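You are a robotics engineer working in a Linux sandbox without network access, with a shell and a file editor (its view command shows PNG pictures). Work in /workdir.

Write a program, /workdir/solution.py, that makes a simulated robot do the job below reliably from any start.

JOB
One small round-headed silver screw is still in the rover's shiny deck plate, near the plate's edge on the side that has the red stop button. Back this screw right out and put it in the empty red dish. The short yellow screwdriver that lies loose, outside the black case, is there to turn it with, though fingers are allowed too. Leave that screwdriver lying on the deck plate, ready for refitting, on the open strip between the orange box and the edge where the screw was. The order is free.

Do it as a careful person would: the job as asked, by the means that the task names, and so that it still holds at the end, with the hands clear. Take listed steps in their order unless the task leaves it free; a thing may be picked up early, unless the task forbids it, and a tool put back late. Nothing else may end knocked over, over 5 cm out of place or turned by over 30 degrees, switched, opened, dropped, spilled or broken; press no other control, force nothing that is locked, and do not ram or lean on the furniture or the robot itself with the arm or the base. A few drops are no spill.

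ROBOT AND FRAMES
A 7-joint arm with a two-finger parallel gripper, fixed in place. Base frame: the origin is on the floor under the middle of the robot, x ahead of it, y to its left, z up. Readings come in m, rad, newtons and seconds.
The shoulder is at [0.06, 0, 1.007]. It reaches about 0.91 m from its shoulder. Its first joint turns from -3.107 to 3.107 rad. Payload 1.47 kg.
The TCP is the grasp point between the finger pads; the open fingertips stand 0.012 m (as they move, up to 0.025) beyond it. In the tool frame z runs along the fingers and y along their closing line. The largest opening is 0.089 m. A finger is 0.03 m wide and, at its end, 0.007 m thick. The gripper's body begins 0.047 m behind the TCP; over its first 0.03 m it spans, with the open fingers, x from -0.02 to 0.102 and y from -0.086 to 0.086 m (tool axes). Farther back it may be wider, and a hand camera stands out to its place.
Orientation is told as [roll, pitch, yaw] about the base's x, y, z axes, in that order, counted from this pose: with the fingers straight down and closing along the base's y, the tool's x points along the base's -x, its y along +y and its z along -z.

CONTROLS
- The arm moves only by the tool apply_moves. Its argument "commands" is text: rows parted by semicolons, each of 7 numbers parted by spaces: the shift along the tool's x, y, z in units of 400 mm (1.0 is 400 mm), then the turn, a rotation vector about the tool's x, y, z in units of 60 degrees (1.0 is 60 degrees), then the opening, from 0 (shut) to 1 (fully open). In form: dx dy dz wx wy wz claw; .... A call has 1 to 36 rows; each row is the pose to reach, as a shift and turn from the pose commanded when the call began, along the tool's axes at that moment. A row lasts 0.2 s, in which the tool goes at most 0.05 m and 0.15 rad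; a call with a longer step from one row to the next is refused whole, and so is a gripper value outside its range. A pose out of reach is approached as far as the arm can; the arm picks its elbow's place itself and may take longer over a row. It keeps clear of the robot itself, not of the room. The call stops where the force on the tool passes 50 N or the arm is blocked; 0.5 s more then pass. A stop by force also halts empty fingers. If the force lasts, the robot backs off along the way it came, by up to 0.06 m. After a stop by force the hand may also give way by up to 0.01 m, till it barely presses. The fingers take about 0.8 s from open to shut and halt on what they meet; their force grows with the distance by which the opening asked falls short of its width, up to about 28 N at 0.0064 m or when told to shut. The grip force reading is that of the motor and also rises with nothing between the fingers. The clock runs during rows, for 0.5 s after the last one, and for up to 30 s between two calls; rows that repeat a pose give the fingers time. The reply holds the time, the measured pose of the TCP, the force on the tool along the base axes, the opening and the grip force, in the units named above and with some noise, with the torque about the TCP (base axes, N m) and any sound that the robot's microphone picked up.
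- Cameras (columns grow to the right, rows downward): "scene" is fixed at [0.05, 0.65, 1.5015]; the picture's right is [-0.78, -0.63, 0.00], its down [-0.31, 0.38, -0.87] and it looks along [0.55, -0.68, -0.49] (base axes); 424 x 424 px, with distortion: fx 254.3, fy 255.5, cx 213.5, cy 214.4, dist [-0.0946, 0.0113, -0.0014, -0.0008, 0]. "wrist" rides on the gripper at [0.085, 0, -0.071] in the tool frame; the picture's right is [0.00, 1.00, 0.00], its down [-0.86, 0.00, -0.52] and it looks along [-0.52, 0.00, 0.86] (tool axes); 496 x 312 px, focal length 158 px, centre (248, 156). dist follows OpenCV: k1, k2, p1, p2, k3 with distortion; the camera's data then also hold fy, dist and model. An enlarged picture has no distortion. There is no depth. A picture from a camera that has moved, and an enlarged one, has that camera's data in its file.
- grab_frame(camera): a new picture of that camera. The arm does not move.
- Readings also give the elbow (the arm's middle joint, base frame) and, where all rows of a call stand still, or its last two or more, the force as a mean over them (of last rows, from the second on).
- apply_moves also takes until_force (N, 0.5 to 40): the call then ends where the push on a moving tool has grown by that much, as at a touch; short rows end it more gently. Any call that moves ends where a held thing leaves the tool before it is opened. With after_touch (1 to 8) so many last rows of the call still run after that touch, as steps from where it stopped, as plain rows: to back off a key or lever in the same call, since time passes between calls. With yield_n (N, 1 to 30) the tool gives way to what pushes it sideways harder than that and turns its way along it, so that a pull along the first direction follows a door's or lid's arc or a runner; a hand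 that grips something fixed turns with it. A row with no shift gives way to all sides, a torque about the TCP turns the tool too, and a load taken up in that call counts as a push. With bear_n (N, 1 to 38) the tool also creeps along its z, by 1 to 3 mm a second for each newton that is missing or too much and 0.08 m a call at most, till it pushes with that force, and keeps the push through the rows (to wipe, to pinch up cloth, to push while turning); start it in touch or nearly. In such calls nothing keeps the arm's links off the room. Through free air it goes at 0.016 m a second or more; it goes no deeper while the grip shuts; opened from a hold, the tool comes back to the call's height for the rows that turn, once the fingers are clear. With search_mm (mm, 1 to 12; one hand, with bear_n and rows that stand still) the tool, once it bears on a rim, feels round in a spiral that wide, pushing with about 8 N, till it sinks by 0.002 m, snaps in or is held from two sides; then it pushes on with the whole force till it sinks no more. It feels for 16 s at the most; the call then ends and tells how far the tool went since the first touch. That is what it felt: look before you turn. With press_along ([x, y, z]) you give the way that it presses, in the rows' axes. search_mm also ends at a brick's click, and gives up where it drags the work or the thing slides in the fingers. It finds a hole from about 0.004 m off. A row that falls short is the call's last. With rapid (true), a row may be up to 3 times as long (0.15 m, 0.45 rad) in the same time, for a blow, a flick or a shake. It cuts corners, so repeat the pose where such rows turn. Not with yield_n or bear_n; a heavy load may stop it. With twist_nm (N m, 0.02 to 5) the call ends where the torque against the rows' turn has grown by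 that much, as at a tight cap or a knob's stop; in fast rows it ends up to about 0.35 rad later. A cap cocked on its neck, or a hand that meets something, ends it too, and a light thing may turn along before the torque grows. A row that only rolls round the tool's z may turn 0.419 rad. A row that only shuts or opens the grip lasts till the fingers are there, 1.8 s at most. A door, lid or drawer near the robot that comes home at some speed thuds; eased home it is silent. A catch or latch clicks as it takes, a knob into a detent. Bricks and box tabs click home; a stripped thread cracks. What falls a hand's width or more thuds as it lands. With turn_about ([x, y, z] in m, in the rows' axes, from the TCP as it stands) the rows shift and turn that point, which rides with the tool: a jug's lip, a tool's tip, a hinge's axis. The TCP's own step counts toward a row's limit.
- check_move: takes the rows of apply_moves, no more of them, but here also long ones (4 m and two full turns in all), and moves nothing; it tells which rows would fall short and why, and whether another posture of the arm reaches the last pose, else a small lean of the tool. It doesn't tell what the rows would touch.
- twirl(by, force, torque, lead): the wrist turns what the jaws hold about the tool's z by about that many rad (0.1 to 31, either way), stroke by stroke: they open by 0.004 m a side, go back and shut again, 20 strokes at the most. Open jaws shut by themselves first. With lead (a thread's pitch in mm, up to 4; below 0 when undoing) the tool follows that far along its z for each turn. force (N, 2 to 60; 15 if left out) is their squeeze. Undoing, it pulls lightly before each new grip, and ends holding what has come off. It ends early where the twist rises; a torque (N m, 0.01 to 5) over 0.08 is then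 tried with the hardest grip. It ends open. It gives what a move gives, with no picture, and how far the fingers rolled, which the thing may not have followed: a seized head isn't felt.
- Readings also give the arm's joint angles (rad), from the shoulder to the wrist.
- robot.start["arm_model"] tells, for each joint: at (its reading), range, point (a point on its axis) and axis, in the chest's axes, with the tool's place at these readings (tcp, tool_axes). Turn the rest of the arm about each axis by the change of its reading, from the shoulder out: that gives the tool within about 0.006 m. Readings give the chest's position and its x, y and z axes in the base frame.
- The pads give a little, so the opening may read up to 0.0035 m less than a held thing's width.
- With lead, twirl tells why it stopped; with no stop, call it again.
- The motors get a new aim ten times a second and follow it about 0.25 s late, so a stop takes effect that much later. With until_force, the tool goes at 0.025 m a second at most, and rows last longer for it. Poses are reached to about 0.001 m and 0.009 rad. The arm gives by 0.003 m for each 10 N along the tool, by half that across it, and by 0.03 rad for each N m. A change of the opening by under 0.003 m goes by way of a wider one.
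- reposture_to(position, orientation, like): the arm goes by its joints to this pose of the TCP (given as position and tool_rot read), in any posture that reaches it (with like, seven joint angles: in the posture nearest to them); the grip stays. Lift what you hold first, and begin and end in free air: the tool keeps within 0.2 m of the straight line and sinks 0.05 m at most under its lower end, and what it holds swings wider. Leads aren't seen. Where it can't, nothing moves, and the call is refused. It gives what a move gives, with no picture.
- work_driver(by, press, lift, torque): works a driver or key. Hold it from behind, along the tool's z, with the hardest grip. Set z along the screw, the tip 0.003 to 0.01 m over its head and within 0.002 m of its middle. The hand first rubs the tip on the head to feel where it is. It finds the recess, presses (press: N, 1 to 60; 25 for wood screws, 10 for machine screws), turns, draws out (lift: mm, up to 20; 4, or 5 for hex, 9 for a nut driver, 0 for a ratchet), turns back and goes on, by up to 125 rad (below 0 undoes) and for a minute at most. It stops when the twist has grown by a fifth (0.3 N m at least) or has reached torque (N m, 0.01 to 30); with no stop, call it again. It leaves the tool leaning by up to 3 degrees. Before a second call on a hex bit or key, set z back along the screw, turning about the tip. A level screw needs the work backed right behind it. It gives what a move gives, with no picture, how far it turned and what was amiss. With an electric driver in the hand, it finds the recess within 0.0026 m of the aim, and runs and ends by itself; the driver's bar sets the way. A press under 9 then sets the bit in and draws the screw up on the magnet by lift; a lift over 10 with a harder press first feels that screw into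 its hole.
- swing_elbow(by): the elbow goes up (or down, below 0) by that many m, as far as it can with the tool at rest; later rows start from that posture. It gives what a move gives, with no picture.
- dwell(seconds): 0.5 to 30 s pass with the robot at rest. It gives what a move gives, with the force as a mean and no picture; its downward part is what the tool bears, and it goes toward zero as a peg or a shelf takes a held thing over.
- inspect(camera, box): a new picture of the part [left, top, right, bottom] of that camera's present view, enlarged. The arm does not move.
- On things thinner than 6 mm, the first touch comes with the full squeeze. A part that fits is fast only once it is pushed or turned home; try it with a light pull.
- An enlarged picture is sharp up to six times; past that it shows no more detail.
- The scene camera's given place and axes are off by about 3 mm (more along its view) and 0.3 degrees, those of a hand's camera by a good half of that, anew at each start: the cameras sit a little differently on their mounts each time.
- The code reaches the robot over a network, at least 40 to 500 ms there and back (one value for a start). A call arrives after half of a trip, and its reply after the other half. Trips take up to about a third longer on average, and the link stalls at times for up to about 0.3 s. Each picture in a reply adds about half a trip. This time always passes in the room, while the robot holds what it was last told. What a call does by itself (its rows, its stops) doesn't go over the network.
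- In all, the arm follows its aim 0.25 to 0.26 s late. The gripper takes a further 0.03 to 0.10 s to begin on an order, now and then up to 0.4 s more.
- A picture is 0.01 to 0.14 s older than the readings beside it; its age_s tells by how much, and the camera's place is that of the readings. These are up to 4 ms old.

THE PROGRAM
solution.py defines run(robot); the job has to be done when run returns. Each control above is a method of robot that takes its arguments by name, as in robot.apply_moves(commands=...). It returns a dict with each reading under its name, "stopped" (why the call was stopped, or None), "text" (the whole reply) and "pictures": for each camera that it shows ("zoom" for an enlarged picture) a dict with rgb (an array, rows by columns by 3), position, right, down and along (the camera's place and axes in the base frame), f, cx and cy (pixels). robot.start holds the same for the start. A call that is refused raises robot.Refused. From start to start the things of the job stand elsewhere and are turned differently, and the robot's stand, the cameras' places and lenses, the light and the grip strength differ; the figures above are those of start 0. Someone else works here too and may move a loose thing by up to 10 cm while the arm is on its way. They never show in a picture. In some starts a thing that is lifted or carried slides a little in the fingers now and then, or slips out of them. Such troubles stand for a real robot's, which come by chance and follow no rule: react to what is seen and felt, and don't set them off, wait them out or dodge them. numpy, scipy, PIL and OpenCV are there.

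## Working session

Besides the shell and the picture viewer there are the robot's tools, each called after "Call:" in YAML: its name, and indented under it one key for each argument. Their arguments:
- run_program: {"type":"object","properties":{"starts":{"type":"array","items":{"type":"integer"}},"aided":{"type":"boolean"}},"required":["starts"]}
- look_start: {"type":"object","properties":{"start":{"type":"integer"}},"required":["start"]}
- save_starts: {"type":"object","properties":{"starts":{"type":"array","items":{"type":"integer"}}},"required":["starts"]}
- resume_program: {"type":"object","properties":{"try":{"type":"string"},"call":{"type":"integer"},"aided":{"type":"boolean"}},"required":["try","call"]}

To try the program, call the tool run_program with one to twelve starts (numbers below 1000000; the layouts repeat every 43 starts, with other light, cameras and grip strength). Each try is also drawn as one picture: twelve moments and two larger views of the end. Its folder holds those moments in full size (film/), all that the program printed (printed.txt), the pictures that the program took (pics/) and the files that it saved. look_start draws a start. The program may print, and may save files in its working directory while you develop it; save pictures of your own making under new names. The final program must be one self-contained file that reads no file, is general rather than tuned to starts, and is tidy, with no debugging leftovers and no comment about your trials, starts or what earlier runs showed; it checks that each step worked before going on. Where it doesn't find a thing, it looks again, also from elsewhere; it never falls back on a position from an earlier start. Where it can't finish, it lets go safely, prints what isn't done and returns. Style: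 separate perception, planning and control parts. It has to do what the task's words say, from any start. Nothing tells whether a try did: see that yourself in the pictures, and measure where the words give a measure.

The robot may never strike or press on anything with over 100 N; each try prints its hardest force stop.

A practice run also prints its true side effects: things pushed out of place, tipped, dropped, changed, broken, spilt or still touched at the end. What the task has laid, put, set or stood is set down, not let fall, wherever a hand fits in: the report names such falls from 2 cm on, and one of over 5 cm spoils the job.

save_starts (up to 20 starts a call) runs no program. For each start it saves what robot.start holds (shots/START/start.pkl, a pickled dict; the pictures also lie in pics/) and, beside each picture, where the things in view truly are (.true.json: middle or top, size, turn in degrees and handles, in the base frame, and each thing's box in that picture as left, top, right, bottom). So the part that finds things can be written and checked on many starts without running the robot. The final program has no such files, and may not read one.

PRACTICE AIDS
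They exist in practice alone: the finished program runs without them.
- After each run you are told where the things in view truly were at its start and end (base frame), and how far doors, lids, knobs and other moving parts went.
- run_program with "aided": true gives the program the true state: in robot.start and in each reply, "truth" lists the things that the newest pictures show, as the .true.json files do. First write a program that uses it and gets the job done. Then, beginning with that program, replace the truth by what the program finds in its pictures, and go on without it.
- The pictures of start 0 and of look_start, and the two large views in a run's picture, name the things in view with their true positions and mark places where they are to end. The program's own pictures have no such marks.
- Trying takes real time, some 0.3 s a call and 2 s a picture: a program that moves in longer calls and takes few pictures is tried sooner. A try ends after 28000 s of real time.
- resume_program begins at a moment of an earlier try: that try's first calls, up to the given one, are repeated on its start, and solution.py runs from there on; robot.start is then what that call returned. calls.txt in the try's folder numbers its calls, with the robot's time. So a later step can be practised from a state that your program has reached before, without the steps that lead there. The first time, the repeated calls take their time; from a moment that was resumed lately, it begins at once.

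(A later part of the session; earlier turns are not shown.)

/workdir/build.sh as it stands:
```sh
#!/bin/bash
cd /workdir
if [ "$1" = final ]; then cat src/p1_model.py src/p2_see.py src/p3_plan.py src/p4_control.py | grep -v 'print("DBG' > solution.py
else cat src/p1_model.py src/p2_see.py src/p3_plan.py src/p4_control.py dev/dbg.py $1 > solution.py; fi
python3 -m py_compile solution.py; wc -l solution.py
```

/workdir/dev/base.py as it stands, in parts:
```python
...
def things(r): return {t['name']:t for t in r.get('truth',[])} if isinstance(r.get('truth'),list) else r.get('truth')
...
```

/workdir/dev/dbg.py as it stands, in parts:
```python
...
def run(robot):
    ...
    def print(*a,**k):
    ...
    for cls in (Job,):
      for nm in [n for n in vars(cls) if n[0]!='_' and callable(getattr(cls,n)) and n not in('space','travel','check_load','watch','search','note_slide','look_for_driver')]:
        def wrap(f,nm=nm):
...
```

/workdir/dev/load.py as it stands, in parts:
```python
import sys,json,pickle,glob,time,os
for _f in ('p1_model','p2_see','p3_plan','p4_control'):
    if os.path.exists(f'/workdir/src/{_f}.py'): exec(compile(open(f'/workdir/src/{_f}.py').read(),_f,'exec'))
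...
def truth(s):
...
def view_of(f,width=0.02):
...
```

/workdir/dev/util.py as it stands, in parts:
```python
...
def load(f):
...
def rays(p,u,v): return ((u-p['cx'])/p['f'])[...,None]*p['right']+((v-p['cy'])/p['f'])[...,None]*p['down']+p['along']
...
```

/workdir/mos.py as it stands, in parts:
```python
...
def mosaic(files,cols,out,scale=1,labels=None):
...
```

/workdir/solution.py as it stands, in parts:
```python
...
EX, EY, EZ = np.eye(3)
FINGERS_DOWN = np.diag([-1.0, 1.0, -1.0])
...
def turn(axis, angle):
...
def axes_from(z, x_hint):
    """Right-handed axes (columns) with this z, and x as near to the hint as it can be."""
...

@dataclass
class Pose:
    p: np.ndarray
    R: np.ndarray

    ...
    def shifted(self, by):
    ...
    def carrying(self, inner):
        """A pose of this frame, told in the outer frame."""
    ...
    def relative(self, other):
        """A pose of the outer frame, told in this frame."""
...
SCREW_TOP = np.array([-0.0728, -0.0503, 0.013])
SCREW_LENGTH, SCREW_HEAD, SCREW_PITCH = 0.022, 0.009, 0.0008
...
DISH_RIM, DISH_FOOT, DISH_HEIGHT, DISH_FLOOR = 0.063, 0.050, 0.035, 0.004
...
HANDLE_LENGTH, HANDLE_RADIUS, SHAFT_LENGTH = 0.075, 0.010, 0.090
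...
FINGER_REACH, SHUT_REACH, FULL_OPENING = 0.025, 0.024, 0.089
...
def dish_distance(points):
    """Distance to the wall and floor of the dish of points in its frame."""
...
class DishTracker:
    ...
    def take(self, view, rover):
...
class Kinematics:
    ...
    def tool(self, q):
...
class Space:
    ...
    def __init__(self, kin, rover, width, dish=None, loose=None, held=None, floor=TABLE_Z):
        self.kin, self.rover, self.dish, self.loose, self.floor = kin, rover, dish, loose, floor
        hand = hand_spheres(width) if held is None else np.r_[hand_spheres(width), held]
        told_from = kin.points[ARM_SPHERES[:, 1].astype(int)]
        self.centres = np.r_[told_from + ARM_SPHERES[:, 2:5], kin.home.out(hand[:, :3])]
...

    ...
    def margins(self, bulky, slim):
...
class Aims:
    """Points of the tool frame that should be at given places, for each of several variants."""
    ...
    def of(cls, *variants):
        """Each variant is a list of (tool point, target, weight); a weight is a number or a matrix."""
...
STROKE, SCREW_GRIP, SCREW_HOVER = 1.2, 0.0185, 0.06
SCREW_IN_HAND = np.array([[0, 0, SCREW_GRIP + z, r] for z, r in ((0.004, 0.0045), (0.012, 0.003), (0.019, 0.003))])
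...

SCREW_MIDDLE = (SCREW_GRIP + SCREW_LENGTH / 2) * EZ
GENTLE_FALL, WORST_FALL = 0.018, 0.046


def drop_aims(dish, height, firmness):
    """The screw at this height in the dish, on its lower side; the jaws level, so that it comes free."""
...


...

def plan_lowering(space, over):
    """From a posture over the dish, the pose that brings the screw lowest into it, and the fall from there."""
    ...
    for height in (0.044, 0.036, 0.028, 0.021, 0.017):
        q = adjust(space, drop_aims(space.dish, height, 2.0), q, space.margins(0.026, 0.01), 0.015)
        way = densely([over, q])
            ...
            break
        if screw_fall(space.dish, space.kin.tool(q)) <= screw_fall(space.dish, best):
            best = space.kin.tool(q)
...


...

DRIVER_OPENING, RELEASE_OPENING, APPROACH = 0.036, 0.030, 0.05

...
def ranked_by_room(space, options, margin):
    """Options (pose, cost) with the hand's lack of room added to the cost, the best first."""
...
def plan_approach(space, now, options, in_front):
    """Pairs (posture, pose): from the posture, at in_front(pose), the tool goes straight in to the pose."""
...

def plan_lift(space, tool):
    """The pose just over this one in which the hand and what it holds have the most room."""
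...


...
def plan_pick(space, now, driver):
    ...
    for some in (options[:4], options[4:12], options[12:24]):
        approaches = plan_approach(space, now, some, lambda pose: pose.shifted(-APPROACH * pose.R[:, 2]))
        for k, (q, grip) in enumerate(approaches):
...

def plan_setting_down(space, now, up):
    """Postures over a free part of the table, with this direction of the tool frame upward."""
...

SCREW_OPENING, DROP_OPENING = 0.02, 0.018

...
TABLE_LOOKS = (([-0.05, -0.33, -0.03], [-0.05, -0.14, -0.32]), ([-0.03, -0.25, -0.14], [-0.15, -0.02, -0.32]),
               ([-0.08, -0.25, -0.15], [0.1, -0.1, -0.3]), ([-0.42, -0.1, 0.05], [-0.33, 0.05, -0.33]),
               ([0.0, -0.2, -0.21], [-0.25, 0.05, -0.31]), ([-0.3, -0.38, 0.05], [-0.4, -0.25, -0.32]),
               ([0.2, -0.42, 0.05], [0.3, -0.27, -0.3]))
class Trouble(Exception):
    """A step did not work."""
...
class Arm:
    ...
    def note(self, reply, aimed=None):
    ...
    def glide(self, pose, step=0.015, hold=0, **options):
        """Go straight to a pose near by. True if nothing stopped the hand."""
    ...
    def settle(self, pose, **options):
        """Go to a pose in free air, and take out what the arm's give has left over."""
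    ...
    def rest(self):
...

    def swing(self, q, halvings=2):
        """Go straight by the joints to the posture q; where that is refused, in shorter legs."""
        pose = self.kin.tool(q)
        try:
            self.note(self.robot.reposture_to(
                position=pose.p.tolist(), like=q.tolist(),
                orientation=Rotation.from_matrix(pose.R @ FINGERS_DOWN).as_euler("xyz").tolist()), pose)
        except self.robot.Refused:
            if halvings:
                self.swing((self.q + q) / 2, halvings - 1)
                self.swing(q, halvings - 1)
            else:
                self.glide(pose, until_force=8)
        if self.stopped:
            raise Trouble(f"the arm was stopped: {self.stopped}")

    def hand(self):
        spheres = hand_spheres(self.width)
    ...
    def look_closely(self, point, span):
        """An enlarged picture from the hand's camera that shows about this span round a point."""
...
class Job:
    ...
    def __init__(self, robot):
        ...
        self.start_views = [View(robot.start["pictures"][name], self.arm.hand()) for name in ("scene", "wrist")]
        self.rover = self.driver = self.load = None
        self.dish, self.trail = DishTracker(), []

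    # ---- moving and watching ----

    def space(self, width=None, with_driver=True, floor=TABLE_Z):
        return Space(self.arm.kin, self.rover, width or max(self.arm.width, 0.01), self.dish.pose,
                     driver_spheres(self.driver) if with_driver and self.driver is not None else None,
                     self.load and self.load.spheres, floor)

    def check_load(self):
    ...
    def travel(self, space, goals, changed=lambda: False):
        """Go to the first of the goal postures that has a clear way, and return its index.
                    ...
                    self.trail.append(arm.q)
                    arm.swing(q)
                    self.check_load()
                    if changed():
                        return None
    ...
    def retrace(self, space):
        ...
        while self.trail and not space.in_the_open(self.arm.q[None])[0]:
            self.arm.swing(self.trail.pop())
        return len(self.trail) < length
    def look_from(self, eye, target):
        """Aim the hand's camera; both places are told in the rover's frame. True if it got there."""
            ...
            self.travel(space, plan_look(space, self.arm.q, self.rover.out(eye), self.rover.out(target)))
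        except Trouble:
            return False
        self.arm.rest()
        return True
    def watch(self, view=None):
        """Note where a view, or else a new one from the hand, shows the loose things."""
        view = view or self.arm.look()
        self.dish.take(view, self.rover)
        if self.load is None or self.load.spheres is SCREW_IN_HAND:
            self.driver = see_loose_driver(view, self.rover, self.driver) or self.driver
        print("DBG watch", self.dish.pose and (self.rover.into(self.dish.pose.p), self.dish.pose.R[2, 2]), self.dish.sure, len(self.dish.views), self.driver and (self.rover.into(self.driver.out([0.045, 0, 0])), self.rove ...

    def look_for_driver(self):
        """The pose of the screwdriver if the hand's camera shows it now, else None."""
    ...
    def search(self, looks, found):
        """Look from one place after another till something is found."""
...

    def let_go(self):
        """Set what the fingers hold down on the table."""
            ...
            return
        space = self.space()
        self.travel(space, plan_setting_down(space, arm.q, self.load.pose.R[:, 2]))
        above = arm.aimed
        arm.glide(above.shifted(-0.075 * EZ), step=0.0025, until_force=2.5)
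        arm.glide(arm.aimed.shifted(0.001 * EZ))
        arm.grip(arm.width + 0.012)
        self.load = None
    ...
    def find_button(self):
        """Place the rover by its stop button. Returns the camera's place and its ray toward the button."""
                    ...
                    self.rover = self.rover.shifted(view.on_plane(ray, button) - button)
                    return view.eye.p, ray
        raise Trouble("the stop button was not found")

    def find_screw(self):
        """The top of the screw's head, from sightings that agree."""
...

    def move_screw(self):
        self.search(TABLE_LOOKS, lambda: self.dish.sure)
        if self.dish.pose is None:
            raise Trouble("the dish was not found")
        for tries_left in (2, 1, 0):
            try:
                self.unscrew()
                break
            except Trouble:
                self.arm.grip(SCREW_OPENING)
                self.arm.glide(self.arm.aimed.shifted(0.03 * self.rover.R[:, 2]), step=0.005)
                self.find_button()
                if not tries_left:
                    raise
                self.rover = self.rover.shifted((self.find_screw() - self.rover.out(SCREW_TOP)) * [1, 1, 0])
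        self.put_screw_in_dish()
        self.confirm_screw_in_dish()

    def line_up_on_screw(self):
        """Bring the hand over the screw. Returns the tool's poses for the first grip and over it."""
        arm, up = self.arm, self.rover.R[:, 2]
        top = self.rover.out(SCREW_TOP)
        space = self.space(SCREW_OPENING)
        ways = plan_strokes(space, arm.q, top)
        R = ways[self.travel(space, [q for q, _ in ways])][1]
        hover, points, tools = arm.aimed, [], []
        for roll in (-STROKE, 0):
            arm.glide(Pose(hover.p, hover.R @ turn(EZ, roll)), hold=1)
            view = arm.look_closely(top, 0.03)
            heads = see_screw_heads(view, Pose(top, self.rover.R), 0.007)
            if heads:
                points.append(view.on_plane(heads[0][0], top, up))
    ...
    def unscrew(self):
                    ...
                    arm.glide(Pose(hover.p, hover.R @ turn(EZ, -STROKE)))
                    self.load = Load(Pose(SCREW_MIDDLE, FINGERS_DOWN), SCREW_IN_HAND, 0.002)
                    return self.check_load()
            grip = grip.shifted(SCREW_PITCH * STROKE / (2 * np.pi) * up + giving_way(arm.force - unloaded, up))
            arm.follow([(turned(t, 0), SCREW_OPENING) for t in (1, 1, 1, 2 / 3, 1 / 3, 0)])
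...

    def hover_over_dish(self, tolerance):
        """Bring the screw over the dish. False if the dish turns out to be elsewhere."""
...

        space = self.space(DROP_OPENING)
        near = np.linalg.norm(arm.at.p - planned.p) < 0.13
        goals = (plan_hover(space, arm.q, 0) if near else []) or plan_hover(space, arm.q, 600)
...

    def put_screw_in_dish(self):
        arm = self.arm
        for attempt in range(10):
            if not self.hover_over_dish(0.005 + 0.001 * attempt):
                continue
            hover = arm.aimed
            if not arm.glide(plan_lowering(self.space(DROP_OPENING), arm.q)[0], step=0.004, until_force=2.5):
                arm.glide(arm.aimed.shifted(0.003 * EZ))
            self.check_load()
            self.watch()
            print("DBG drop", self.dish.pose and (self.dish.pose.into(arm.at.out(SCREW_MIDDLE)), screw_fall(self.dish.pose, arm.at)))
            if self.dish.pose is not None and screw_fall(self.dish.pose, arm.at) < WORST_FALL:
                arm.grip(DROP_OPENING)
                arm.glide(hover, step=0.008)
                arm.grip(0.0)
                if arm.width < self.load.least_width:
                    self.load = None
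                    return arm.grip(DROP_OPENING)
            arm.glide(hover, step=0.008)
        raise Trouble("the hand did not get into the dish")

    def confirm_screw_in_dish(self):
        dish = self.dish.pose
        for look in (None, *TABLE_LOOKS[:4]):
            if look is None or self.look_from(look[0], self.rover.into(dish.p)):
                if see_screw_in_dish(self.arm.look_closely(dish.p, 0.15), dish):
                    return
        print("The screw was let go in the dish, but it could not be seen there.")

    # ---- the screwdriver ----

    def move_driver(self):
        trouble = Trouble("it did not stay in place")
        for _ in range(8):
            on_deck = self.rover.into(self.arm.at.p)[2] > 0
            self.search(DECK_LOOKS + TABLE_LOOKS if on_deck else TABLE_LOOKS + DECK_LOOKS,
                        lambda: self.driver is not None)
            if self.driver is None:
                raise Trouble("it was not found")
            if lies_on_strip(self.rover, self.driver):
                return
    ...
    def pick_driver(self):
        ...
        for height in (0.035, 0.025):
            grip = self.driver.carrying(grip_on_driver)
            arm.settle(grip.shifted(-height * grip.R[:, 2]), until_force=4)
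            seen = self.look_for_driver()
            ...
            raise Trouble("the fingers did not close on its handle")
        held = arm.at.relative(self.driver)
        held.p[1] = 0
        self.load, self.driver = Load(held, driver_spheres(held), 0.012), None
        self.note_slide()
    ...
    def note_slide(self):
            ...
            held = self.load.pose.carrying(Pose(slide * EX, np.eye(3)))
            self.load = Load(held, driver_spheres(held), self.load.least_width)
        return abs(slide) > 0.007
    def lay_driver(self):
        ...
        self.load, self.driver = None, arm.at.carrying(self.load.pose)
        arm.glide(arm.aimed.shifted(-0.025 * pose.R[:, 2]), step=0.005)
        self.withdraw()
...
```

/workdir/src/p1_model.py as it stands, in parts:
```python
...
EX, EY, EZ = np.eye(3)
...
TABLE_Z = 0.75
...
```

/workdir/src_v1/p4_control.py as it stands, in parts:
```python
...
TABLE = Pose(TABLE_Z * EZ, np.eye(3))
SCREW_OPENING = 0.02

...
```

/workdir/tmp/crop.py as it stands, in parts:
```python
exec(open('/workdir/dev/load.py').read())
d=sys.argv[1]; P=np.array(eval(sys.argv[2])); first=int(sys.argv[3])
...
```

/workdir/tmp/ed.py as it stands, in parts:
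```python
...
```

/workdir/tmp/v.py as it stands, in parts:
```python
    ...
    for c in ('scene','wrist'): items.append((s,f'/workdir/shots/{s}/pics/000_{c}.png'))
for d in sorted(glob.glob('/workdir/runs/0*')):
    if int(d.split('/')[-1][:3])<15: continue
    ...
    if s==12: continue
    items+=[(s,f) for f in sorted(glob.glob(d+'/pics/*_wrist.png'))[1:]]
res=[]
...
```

View /workdir/tmp/m.png

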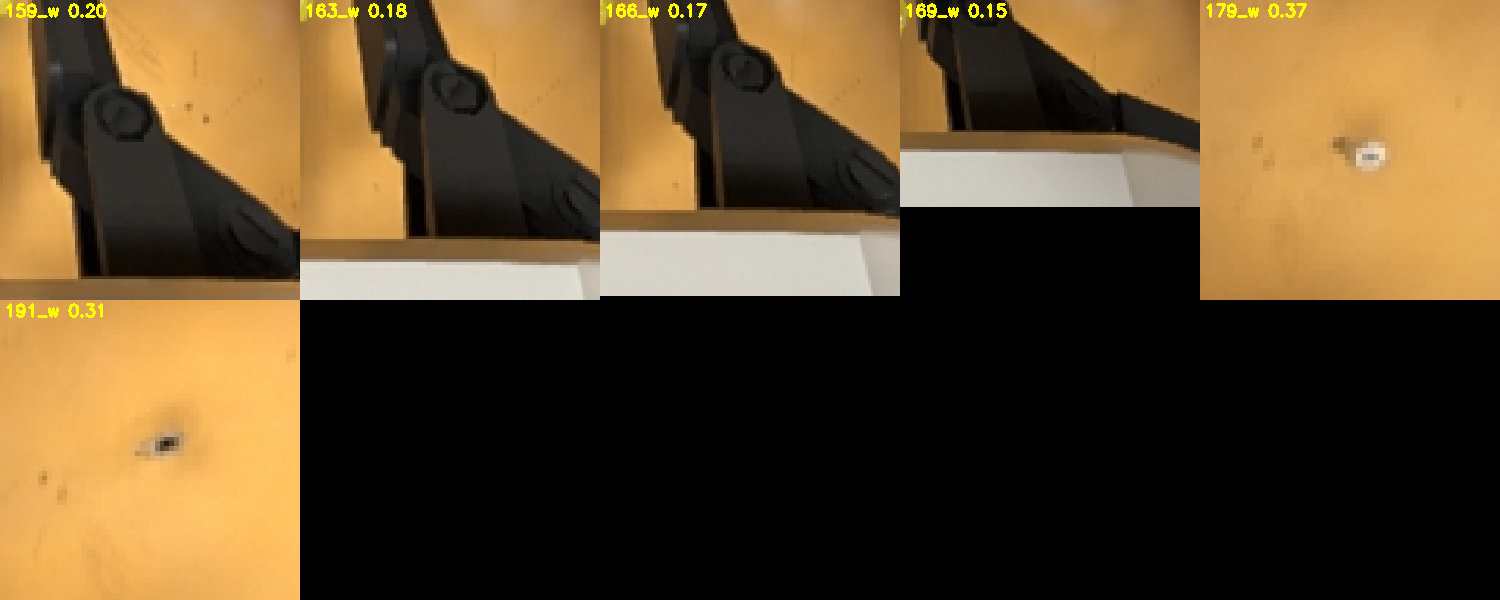

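```bash
cd /workdir && cat > tmp/e7.py <<'EOF'
import sys; sys.path.insert(0,'tmp')
from ed import F
f=F('p2_see')
f.between('def see_screw_in_dish','def fit_handle','''def grey_specks(view, region, ground, scale):
    """Small, sharply outlined grey things in a region of the picture, with the ground's colour all round."""
    greyness = cv2.GaussianBlur(view.rgb[..., 1:].min(2) / (view.rgb[..., 0] + 0.05), (0, 0), 0.0005 * scale)
    standing_out = cv2.morphologyEx(greyness, cv2.MORPH_TOPHAT, disc(0.006 * scale)) > 0.25
    specks = []
    for blob in blobs(region & view.open & standing_out, max(8e-6 * scale ** 2, 3)):
        around = cv2.dilate(blob.astype(np.uint8), disc(0.004 * scale)).astype(bool) & ~blob
        if blob.sum() < 300e-6 * scale ** 2 and ground[around].mean() > 0.7:
            specks.append(blob)
    return specks


def see_screw_in_dish(view, dish):
    """Whether a screw shows against the red inside of the dish."""
    if dish.into(view.eye.p)[2] < DISH_HEIGHT + 0.015:
        return False
    inside = outline(view, dish, ring(DISH_RIM - 0.006, DISH_HEIGHT)) > 0.5
    return bool(grey_specks(view, inside, np.abs(view.hue) < 14, view.scale(dish.p)))


def see_fallen_screws(view, rover, driver, near):
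    """Places on the bare table where something like a screw lies; the view is aimed at the place near."""
    scale, wood = view.scale(near), view.wood() > 0.3
    spots = view.on_plane(view.rays, TABLE.out(SCREW_HEAD / 2 * EZ))
    bare = cv2.morphologyEx(wood.astype(np.uint8), cv2.MORPH_CLOSE, disc(0.006 * scale))
    bare = cv2.erode(bare, disc(0.004 * scale)).astype(bool)
    region = bare & within_work_area(rover, spots) & view.sees_down_to(rover, TABLE_Z + SCREW_HEAD)
    places = [spots[speck].mean(0) for speck in grey_specks(view, region, wood, scale)]
    shaft = driver_spheres(driver)[:, :3] if driver is not None else np.full((1, 3), np.inf)
    return [place for place in places if np.linalg.norm(place - shaft, axis=1).min() > 0.018]


''')
f.save()
EOF
python3 tmp/e7.py; cat > tmp/s.py <<'EOF'
exec(open('/workdir/dev/load.py').read())
half=int(sys.argv[1]); items=[]
for d in sorted(glob.glob('/workdir/runs/0*')):
    if int(d.split('/')[-1][:3])<15: continue
    s=int(d.split('start')[-1])%43
    items+=[(s,f) for f in sorted(glob.glob(d+'/pics/*_wrist.png'))[1:]]
out=[];n=0
for s,f in items[half::2]:
    st,rov,dish,drv=truth(s); v=view_of(f,0.03)
    if v.eye.p[2]>1.15: continue
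    near=v.on_plane(v.ray([248,110]),TABLE.p)
    if np.linalg.norm(near-v.eye.p)>0.6: continue
    n+=1
    d=see_loose_driver(v,rov) or drv
    for p in see_fallen_screws(v,rov,d,near):
        u,w=v.pixel(p); k=150/(v.scale(p)*0.08); M=np.array([[k,0,75-k*u],[0,k,75-k*w]])
        out.append((cv2.warpAffine((v.rgb[...,::-1]*255).astype(np.uint8),M,(150,150),flags=cv2.INTER_NEAREST),f.split('/')[3].replace('_start','s')[1:]+'/'+f.split('/')[-1][:3]))
print(n,len(out)); pickle.dump(out,open(f'tmp/s{half}.pkl','wb'))
EOF
export OMP_NUM_THREADS=1; (timeout 500 python3 tmp/s.py 0 & timeout 500 python3 tmp/s.py 1; wait); python3 -c "
import pickle;from mos import mosaic
o=sorted(pickle.load(open('tmp/s0.pkl','rb'))+pickle.load(open('tmp/s1.pkl','rb')),key=lambda x:x[1])[:70]
mosaic([x[0] for x in o],10,'tmp/m.png',1,[x[1] for x in o])"
```

```text
166 148
164 158
```

View /workdir/tmp/m.png

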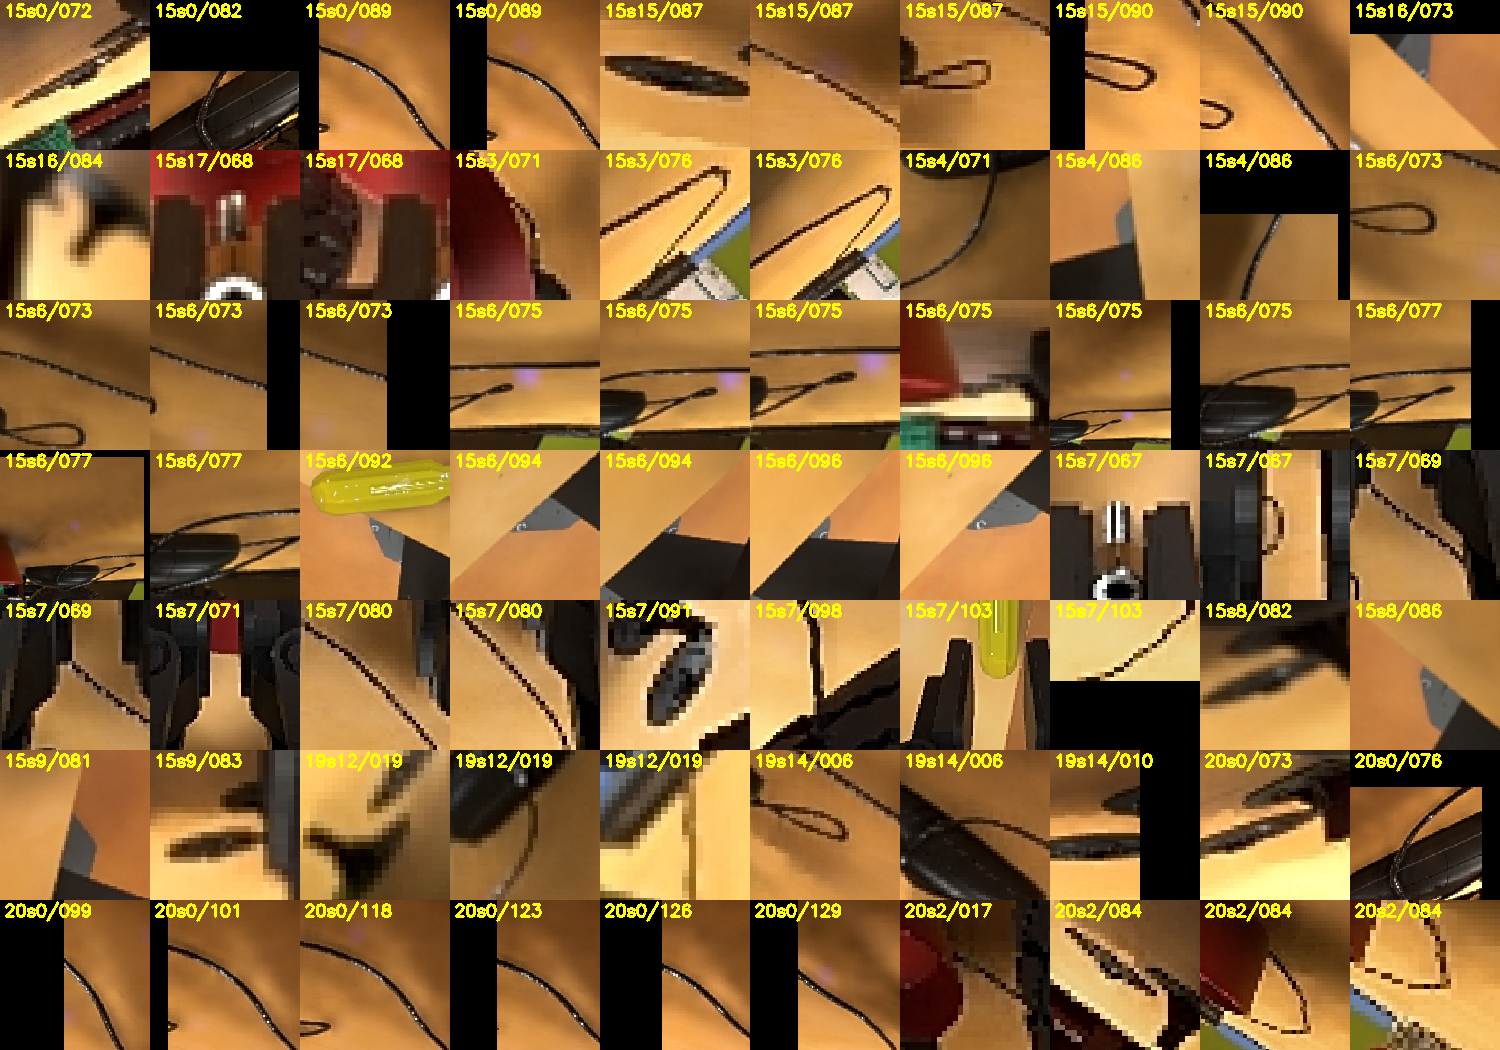

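```bash
cd /workdir && cat > tmp/e8.py <<'EOF'
import sys; sys.path.insert(0,'tmp')
from ed import F
f=F('p2_see')
f.between('def see_fallen_screws','def fit_handle','''def see_fallen_screws(view, rover, near):
    """Places where a grey speck lies with plain table all round it; the view is aimed at the place near."""
    scale, wood = view.scale(near), view.wood() > 0.3
    spots = view.on_plane(view.rays, TABLE.out(SCREW_HEAD / 2 * EZ))
    bare = cv2.morphologyEx(wood.astype(np.uint8), cv2.MORPH_CLOSE, disc(0.007 * scale)).astype(bool)
    region = bare & (view.rays[..., 2] < -0.4) & view.sees_down_to(rover, TABLE_Z + SCREW_HEAD)
    places = [spots[speck].mean(0) for speck in grey_specks(view, region, wood, scale)]

    def lies_alone(place):
        around = view.sample(np.dstack([view.saturation, view.value]), place + ring(0.02, 0, 96)[None])[0]
        return (around > 0.78 * cv2.blur(around, (1, 25))).all() and around[:, 0].min() > 0.3

    return [place for place in places if within_work_area(rover, place) and lies_alone(place)]


''')
f.save()
EOF
python3 tmp/e8.py; sed -i 's/see_fallen_screws(v,rov,d,near)/see_fallen_screws(v,rov,near)/; /d=see_loose_driver/d' tmp/s.py
export OMP_NUM_THREADS=1; (timeout 500 python3 tmp/s.py 0 & timeout 500 python3 tmp/s.py 1; wait); python3 -c "
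import pickle;from mos import mosaic
o=sorted(pickle.load(open('tmp/s0.pkl','rb'))+pickle.load(open('tmp/s1.pkl','rb')),key=lambda x:x[1])[:40]
mosaic([x[0] for x in o],10,'tmp/m.png',1,[x[1] for x in o])"
```

```text
164 0
166 0Traceback (most recent call last):
  File "<string>", line 4, in <module>
    mosaic([x[0] for x in o],10,'tmp/m.png',1,[x[1] for x in o])
    ~~~~~~^^^^^^^^^^^^^^^^^^^^^^^^^^^^^^^^^^^^^^^^^^^^^^^^^^^^^^
  File "/workdir/mos.py", line 5, in mosaic
    h=max(i.shape[0] for i in ims);w=max(i.shape[1] for i in ims)
ValueError: max() iterable argument is empty
```

View /workdir/tmp/m.png

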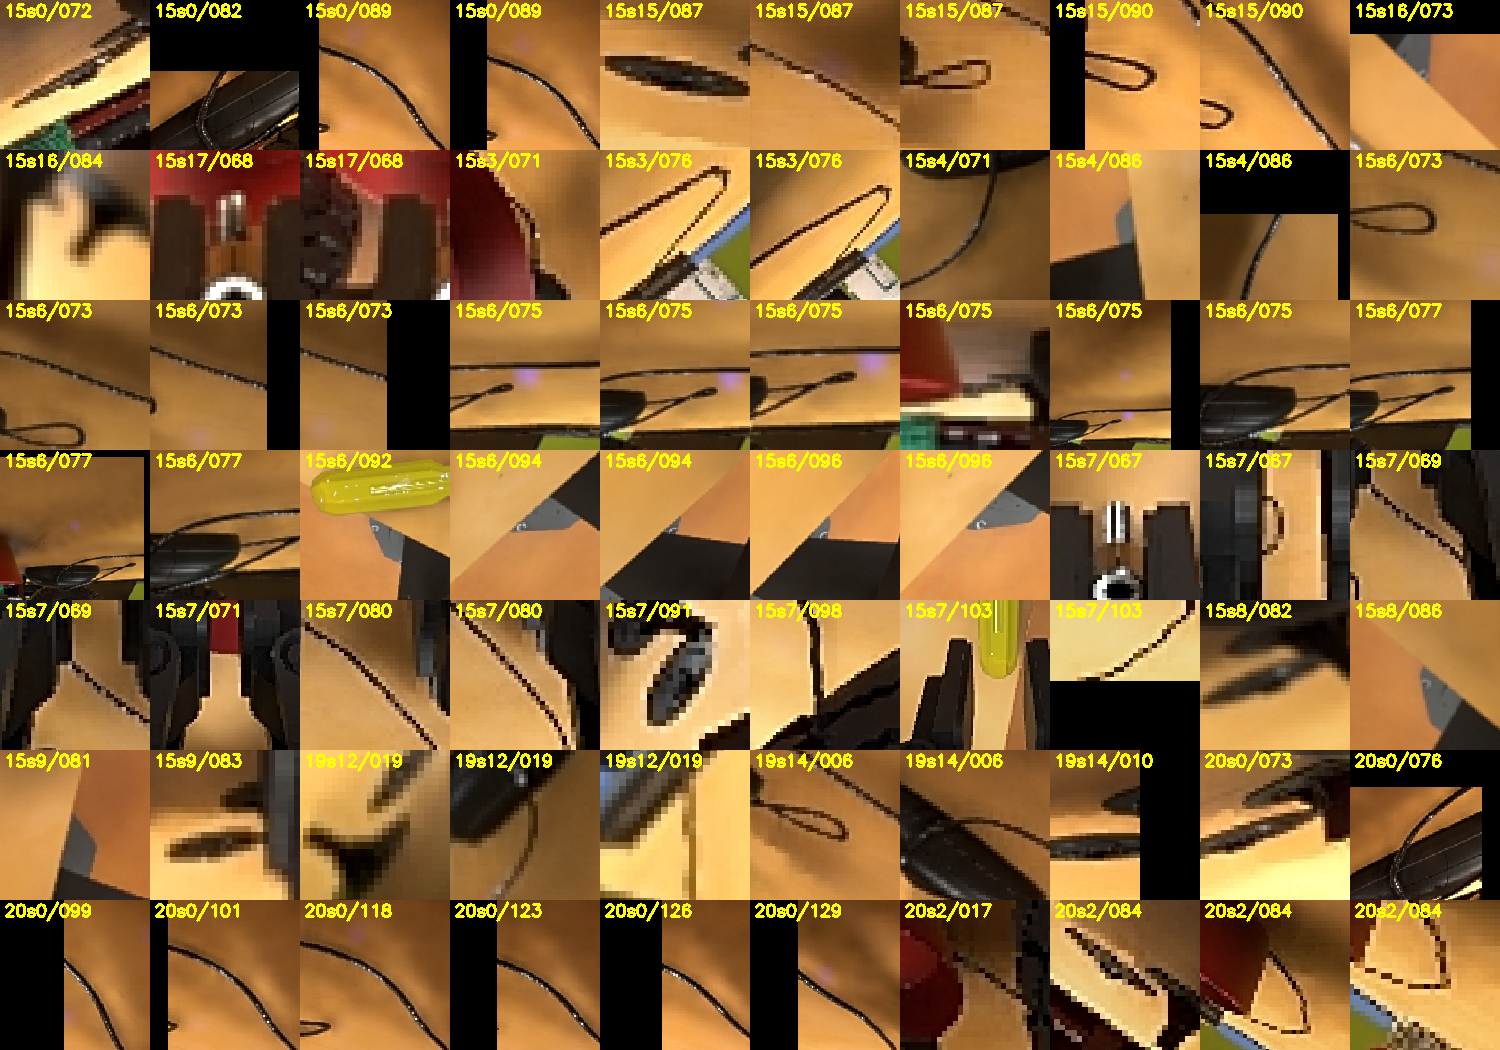

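```bash
cd /workdir && cat > tmp/e9.py <<'EOF'
import sys; sys.path.insert(0,'tmp')
from ed import F
f=F('p2_see')
f.rep('''        around = view.sample(np.dstack([view.saturation, view.value]), place + ring(0.02, 0, 96)[None])[0]
        return (around > 0.78 * cv2.blur(around, (1, 25))).all() and around[:, 0].min() > 0.3
''','''        circle = place + ring(0.02, 0, 96)[None]
        around = view.sample(np.dstack([view.saturation, view.value]), circle)[0]
        plain = (around > 0.78 * cv2.blur(around, (1, 25))).all(1) & (around[:, 0] > 0.3)
        return plain.mean() > 0.6 and (plain | (view.sample(~view.open, circle)[0] > 0)).all()
''')
f.save()

f=F('p3_plan')
f.rep('''        self.kin, self.rover, self.dish, self.loose, self.floor = kin, rover, dish, loose, floor
''','''        self.kin, self.rover, self.dish, self.loose, self.floor = kin, rover, dish, loose, floor
        self.load_middle = None if held is None else held[:, :3].mean(0)
''')
f.rep('''SCREW_MIDDLE = (SCREW_GRIP + SCREW_LENGTH / 2) * EZ
''','')
f.between('def drop_aims','def plan_lowering','''def drop_aims(space, height, firmness):
    """The screw at this height in the dish, on its lower side; the jaws level, so that it comes free."""
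    dish, screw = space.dish, space.load_middle
    target = dish.out([*(-0.04 * dish.R[2, :2]), height])
    return Aims.of([(screw, target, np.diag([0.6, 0.6, firmness]) @ dish.R.T),
                    (screw + 0.1 * EY, target, np.diag([0, 0, 0.15])),
                    (screw - 0.1 * EZ, target + 0.1 * EZ, 0.08)])


def screw_fall(space, tool):
    """How far the held screw would fall from this pose; endless unless it lands well inside the dish."""
    falls = np.arange(0, 0.07, 0.001)
    way = space.dish.into(tool.out(space.load_middle) - np.outer(falls, EZ))
    hit = np.argmax(dish_distance(way) < 0.005)
    x, y, z = way[hit]
    lands = dish_distance(way[hit:hit + 1])[0] < 0.005 and z < 0.024 and np.hypot(x, y) < DISH_FOOT + 0.002
    return falls[hit] if lands else np.inf


''')
f.s=f.s.replace('drop_aims(space.dish,','drop_aims(space,').replace('screw_fall(space.dish,','screw_fall(space,')
f.rep("DRIVER_OPENING, RELEASE_OPENING, APPROACH","PICK_OPENING, RELEASE_OPENING, APPROACH")
f.rep('''def plan_lift(space''','''def backed_off(tool, by=APPROACH):
    return tool.shifted(-by * tool.R[:, 2])


def plan_lift(space''')
f.rep("lambda pose: pose.shifted(-APPROACH * pose.R[:, 2]))","backed_off)")
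f.rep('''def plan_setting_down''','''def plan_screw_pick(space, now, place):
    """Approaches to grips on a screw that lies at this place, with the fingertips on the table."""
    options = []
    for side in ring(1, 0, 16):
        for rake in np.radians([0, 12, -12, 25, -25, 40, -40]):
            R = axes_from(-EZ, side) @ turn(EY, rake)
            lower_end = np.array([-0.009 * np.sign(rake), 0, FINGER_REACH])
            options.append((Pose(np.r_[place[:2], TABLE_Z] - R @ lower_end, R), (0.05 * rake) ** 2))
    options = ranked_by_room(space, options, space.margins(0.022, 0.0))
    return plan_approach(space, now, options[:10], backed_off) or plan_approach(space, now, options[10:30], backed_off)


def plan_setting_down''')
f.save()

f=F('p4_control')
f.s=f.s.replace('DRIVER_OPENING','PICK_OPENING')
f.rep("SCREW_OPENING, DROP_OPENING = 0.02, 0.018","SCREW_OPENING = 0.02")
f.rep('''@dataclass
class Load:
    """A thing in the fingers, told in the tool's frame; the z of its pose is its upper side."""
''','''class Slip(Trouble):
    """A held thing has left the fingers."""


@dataclass
class Load:
    """A thing in the fingers, told in the tool's frame; the z of its pose is its upper side."""
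    name: str
''')
f.between('    def swing(self, q','    def hand(self)','''    def swing(self, q, halvings=2):
        """Go straight by the joints to the posture q, if need be in shorter legs. True if nothing stopped it."""
        pose = self.kin.tool(q)
        try:
            self.note(self.robot.reposture_to(
                position=pose.p.tolist(), like=q.tolist(),
                orientation=Rotation.from_matrix(pose.R @ FINGERS_DOWN).as_euler("xyz").tolist()), pose)
        except self.robot.Refused:
            if halvings:
                return self.swing((self.q + q) / 2, halvings - 1) and self.swing(q, halvings - 1)
            self.glide(pose, until_force=8)
        return not self.stopped

''')
f.rep('''            self.load = None
            raise Trouble("it slipped out of the fingers")
''','''            self.load = None
            raise Slip("it slipped out of the fingers")

    def swing(self, q):
        arrived = self.arm.swing(q)
        self.check_load()
        if not arrived:
            raise Trouble(f"the arm was stopped: {self.arm.stopped}")
''')
f.rep('''                    arm.swing(q)
                    self.check_load()
''','''                    self.swing(q)
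''')
f.rep("            self.arm.swing(self.trail.pop())","            self.swing(self.trail.pop())")
f.rep('''        except Trouble:
            return False
        self.arm.rest()''','''        except Slip:
            raise
        except Trouble:
            return False
        self.arm.rest()''')
f.rep("self.load.spheres is SCREW_IN_HAND","self.load.name != \"screwdriver\"")
f.rep('''        """Note where a view, or else a new one from the hand, shows the loose things."""
''','''        """Note where a view, or else a new one from the hand, shows the loose things. Returns the view."""
''')
f.rep('''    def look_for_driver''','''        return view

    def look_for_driver''')
f.s=f.s.replace('''self.rover.relative(self.driver).R[:2, 0]))

        return view''','''self.rover.relative(self.driver).R[:2, 0]))
        return view''')
f.rep('''    def let_go(self):''','''    def take(self, grip, above, widths):
        """Go down to a grip by touch and shut the fingers. True if they hold a thing of a width in this range.

        If not, the open hand goes back to the pose above.
        """
        arm = self.arm
        if not arm.glide(grip, step=0.003, until_force=3):
            arm.glide(arm.aimed.shifted(0.0015 * EZ))
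        if arm.at.p[2] < grip.p[2] + 0.008:
            arm.grip(0.0)
        if widths[0] < arm.width < widths[1]:
            return True
        arm.grip(PICK_OPENING)
        arm.glide(above, step=0.008)
        return False

    def let_go(self):''')
f.between('    def move_screw','    def line_up_on_screw','''    def move_screw(self):
        self.search(TABLE_LOOKS, lambda: self.dish.sure)
        if self.dish.pose is None:
            raise Trouble("the dish was not found")
        self.take_screw_out()
        for _ in range(4):
            try:
                self.put_screw_in_dish()
            except Slip:
                if self.fetch_fallen_screw():
                    continue
            if self.screw_shows_in_dish():
                return
            if not self.fetch_fallen_screw():
                raise Trouble("it has left the fingers, but it shows neither in the dish nor on the table")
        raise Trouble("it kept slipping out of the fingers")

    def take_screw_out(self):
        """Undo the screw; where that goes wrong, look for it anew, as the rover may have rolled."""
        for tries_left in (2, 1, 0):
            try:
                return self.unscrew()
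            except Trouble:
                self.arm.grip(SCREW_OPENING)
                self.arm.glide(self.arm.aimed.shifted(0.03 * self.rover.R[:, 2]), step=0.005)
                self.find_button()
                if not tries_left:
                    raise
                self.rover = self.rover.shifted((self.find_screw() - self.rover.out(SCREW_TOP)) * [1, 1, 0])

''')
f.rep('''                    self.load = Load(Pose(SCREW_MIDDLE, FINGERS_DOWN), SCREW_IN_HAND, 0.002)
                    return self.check_load()
''','''                    self.load = Load("screw", Pose(SCREW_GRIP * EZ, FINGERS_DOWN), SCREW_IN_HAND, 0.002)
                    return
''')
f.rep('''    def hover_over_dish(self, tolerance):''','''    def hover_over_dish(self, opening, tolerance):''')
f.rep("        space = self.space(DROP_OPENING)\n","        space = self.space(opening)\n")
f.between('    def put_screw_in_dish','    # ---- the screwdriver','''    def put_screw_in_dish(self):
        arm = self.arm
        self.check_load()
        opening = arm.width + 0.009
        for attempt in range(10):
            if not self.hover_over_dish(opening, 0.005 + 0.001 * attempt):
                continue
            hover = arm.aimed
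            if not arm.glide(plan_lowering(self.space(opening), arm.q)[0], step=0.004, until_force=2.5):
                arm.glide(arm.aimed.shifted(0.003 * EZ))
            self.watch()
            print("DBG drop", self.dish.pose and (self.dish.pose.into(arm.at.out(self.space().load_middle)), screw_fall(self.space(), arm.at)))
            inside = self.dish.pose is not None and screw_fall(self.space(), arm.at) < WORST_FALL
            if inside:
                arm.grip(opening)
            arm.glide(hover, step=0.008)
            arm.grip(0.0)
            if inside and arm.width < self.load.least_width:
                self.load = None
                return arm.grip(opening)
            self.check_load()
        raise Trouble("the hand did not get into the dish")

    def screw_shows_in_dish(self):
        dish = self.dish.pose
        for look in (None, *TABLE_LOOKS[:4]) if dish is not None else ():
            if look is None or self.look_from(look[0], self.rover.into(dish.p)):
                if see_screw_in_dish(self.arm.look_closely(dish.p, 0.15), dish):
                    return True
        return False

    def fetch_fallen_screw(self):
        """Look for the screw on the table and pick it up. True if the fingers hold it."""
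        self.arm.grip(PICK_OPENING)
        for eye, target in TABLE_LOOKS:
            if self.look_from(eye, target):
                places = see_fallen_screws(self.watch(), self.rover, self.rover.out(target))
                print("DBG fallen", [self.rover.into(p) for p in places])
                if any(self.pick_screw(place) for place in places[:2]):
                    return True
        return False

    def pick_screw(self, place):
        """Pick the screw off the table, if a close look shows it near this place. True if that worked."""
        arm, space = self.arm, self.space(PICK_OPENING)
        approaches = plan_screw_pick(space, arm.q, place)
        try:
            planned = approaches[self.travel(space, [q for q, _ in approaches])][1]
        except Trouble:
            return False
        arm.settle(backed_off(planned), until_force=4)
        for _ in range(3):
            near = [seen for seen in see_fallen_screws(arm.look_closely(place, 0.1), self.rover, place)
                    if np.linalg.norm(seen - place) < 0.03]
            print("DBG close", [self.rover.into(p) for p in near])
            if not near:
                return False
            grip = planned.shifted(near[0] - place - 0.003 * EZ)
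            arm.settle(backed_off(grip, 0.03), until_force=4)
            if self.take(grip, backed_off(planned), (0.003, SCREW_LENGTH + 0.004)):
                held = arm.at.relative(Pose(near[0], np.eye(3)))
                held.p[1] = 0
                self.load = Load("screw", held, np.array([[*held.p, SCREW_HEAD / 2]]), 0.002)
                arm.glide(backed_off(planned), step=0.006)
                return True
        return False

''')
f.rep("            arm.settle(grip.shifted(-height * grip.R[:, 2]), until_force=4)","            arm.settle(backed_off(grip, height), until_force=4)")
f.between('''        grip = self.driver.carrying(grip_on_driver)
        if not arm.glide(grip, step=0.003''','''        held = arm.at.relative(self.driver)''','''        if not self.take(self.driver.carrying(grip_on_driver), above, 2 * HANDLE_RADIUS + np.array([-0.004, 0.004])):
            raise Trouble("the fingers did not close on its handle")
''')
f.rep("Load(held, driver_spheres(held), 0.012), None","Load(\"screwdriver\", held, driver_spheres(held), 0.012), None")
f.rep("            self.load = Load(held, driver_spheres(held), self.load.least_width)","            self.load.pose, self.load.spheres = held, driver_spheres(held)")
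f.rep("        arm.glide(arm.aimed.shifted(-0.025 * pose.R[:, 2]), step=0.005)","        arm.glide(backed_off(arm.aimed, 0.025), step=0.005)")
f.rep('''        space = self.space()
        self.travel(space, plan_setting_down(space, arm.q, self.load.pose.R[:, 2]))
''','''        space = self.space()
        try:
            self.travel(space, plan_setting_down(space, arm.q, self.load.pose.R[:, 2]))
        except Slip:
            return
''')
f.save()
EOF
python3 tmp/e9.py && sed -i "s/'look_for_driver')\]/'look_for_driver','swing')]/" dev/dbg.py && ./build.sh && python3 -m pyflakes solution.py 2>&1 | head; grep -n "SCREW_MIDDLE\|DROP_OPENING" solution.py; cat > tmp/s1.py <<'EOF'
exec(open('/workdir/dev/load.py').read())
st,rov,dish,drv=truth(12)
for n in ('179','191'):
    v=view_of(f'runs/022_start12/pics/{n}_wrist.png',0.02); print(see_fallen_screws(v,rov,np.array([0.43,0.15,0.75])))
EOF
python3 tmp/s1.py
```

```text
1921 solution.py
python3.13: No module named pyflakes
[]
[]
```

```bash
cd /workdir && ls && wc -l src/*.py solution.py && cat build.sh && cat tmp/s1.py
```

```text
__pycache__
build.sh
dev
mos.py
pics
runs
shots
solution.py
src
src_v1
src_v2
start0
summ.py
summ2.py
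tmp
   218 src/p1_model.py
   453 src/p2_see.py
   591 src/p3_plan.py
   598 src/p4_control.py
  1921 solution.py
  3781 total
#!/bin/bash
cd /workdir
if [ "$1" = final ]; then cat src/p1_model.py src/p2_see.py src/p3_plan.py src/p4_control.py | grep -v 'print("DBG' > solution.py
else cat src/p1_model.py src/p2_see.py src/p3_plan.py src/p4_control.py dev/dbg.py $1 > solution.py; fi
python3 -m py_compile solution.py; wc -l solution.py
exec(open('/workdir/dev/load.py').read())
st,rov,dish,drv=truth(12)
for n in ('179','191'):
    v=view_of(f'runs/022_start12/pics/{n}_wrist.png',0.02); print(see_fallen_screws(v,rov,np.array([0.43,0.15,0.75])))
```

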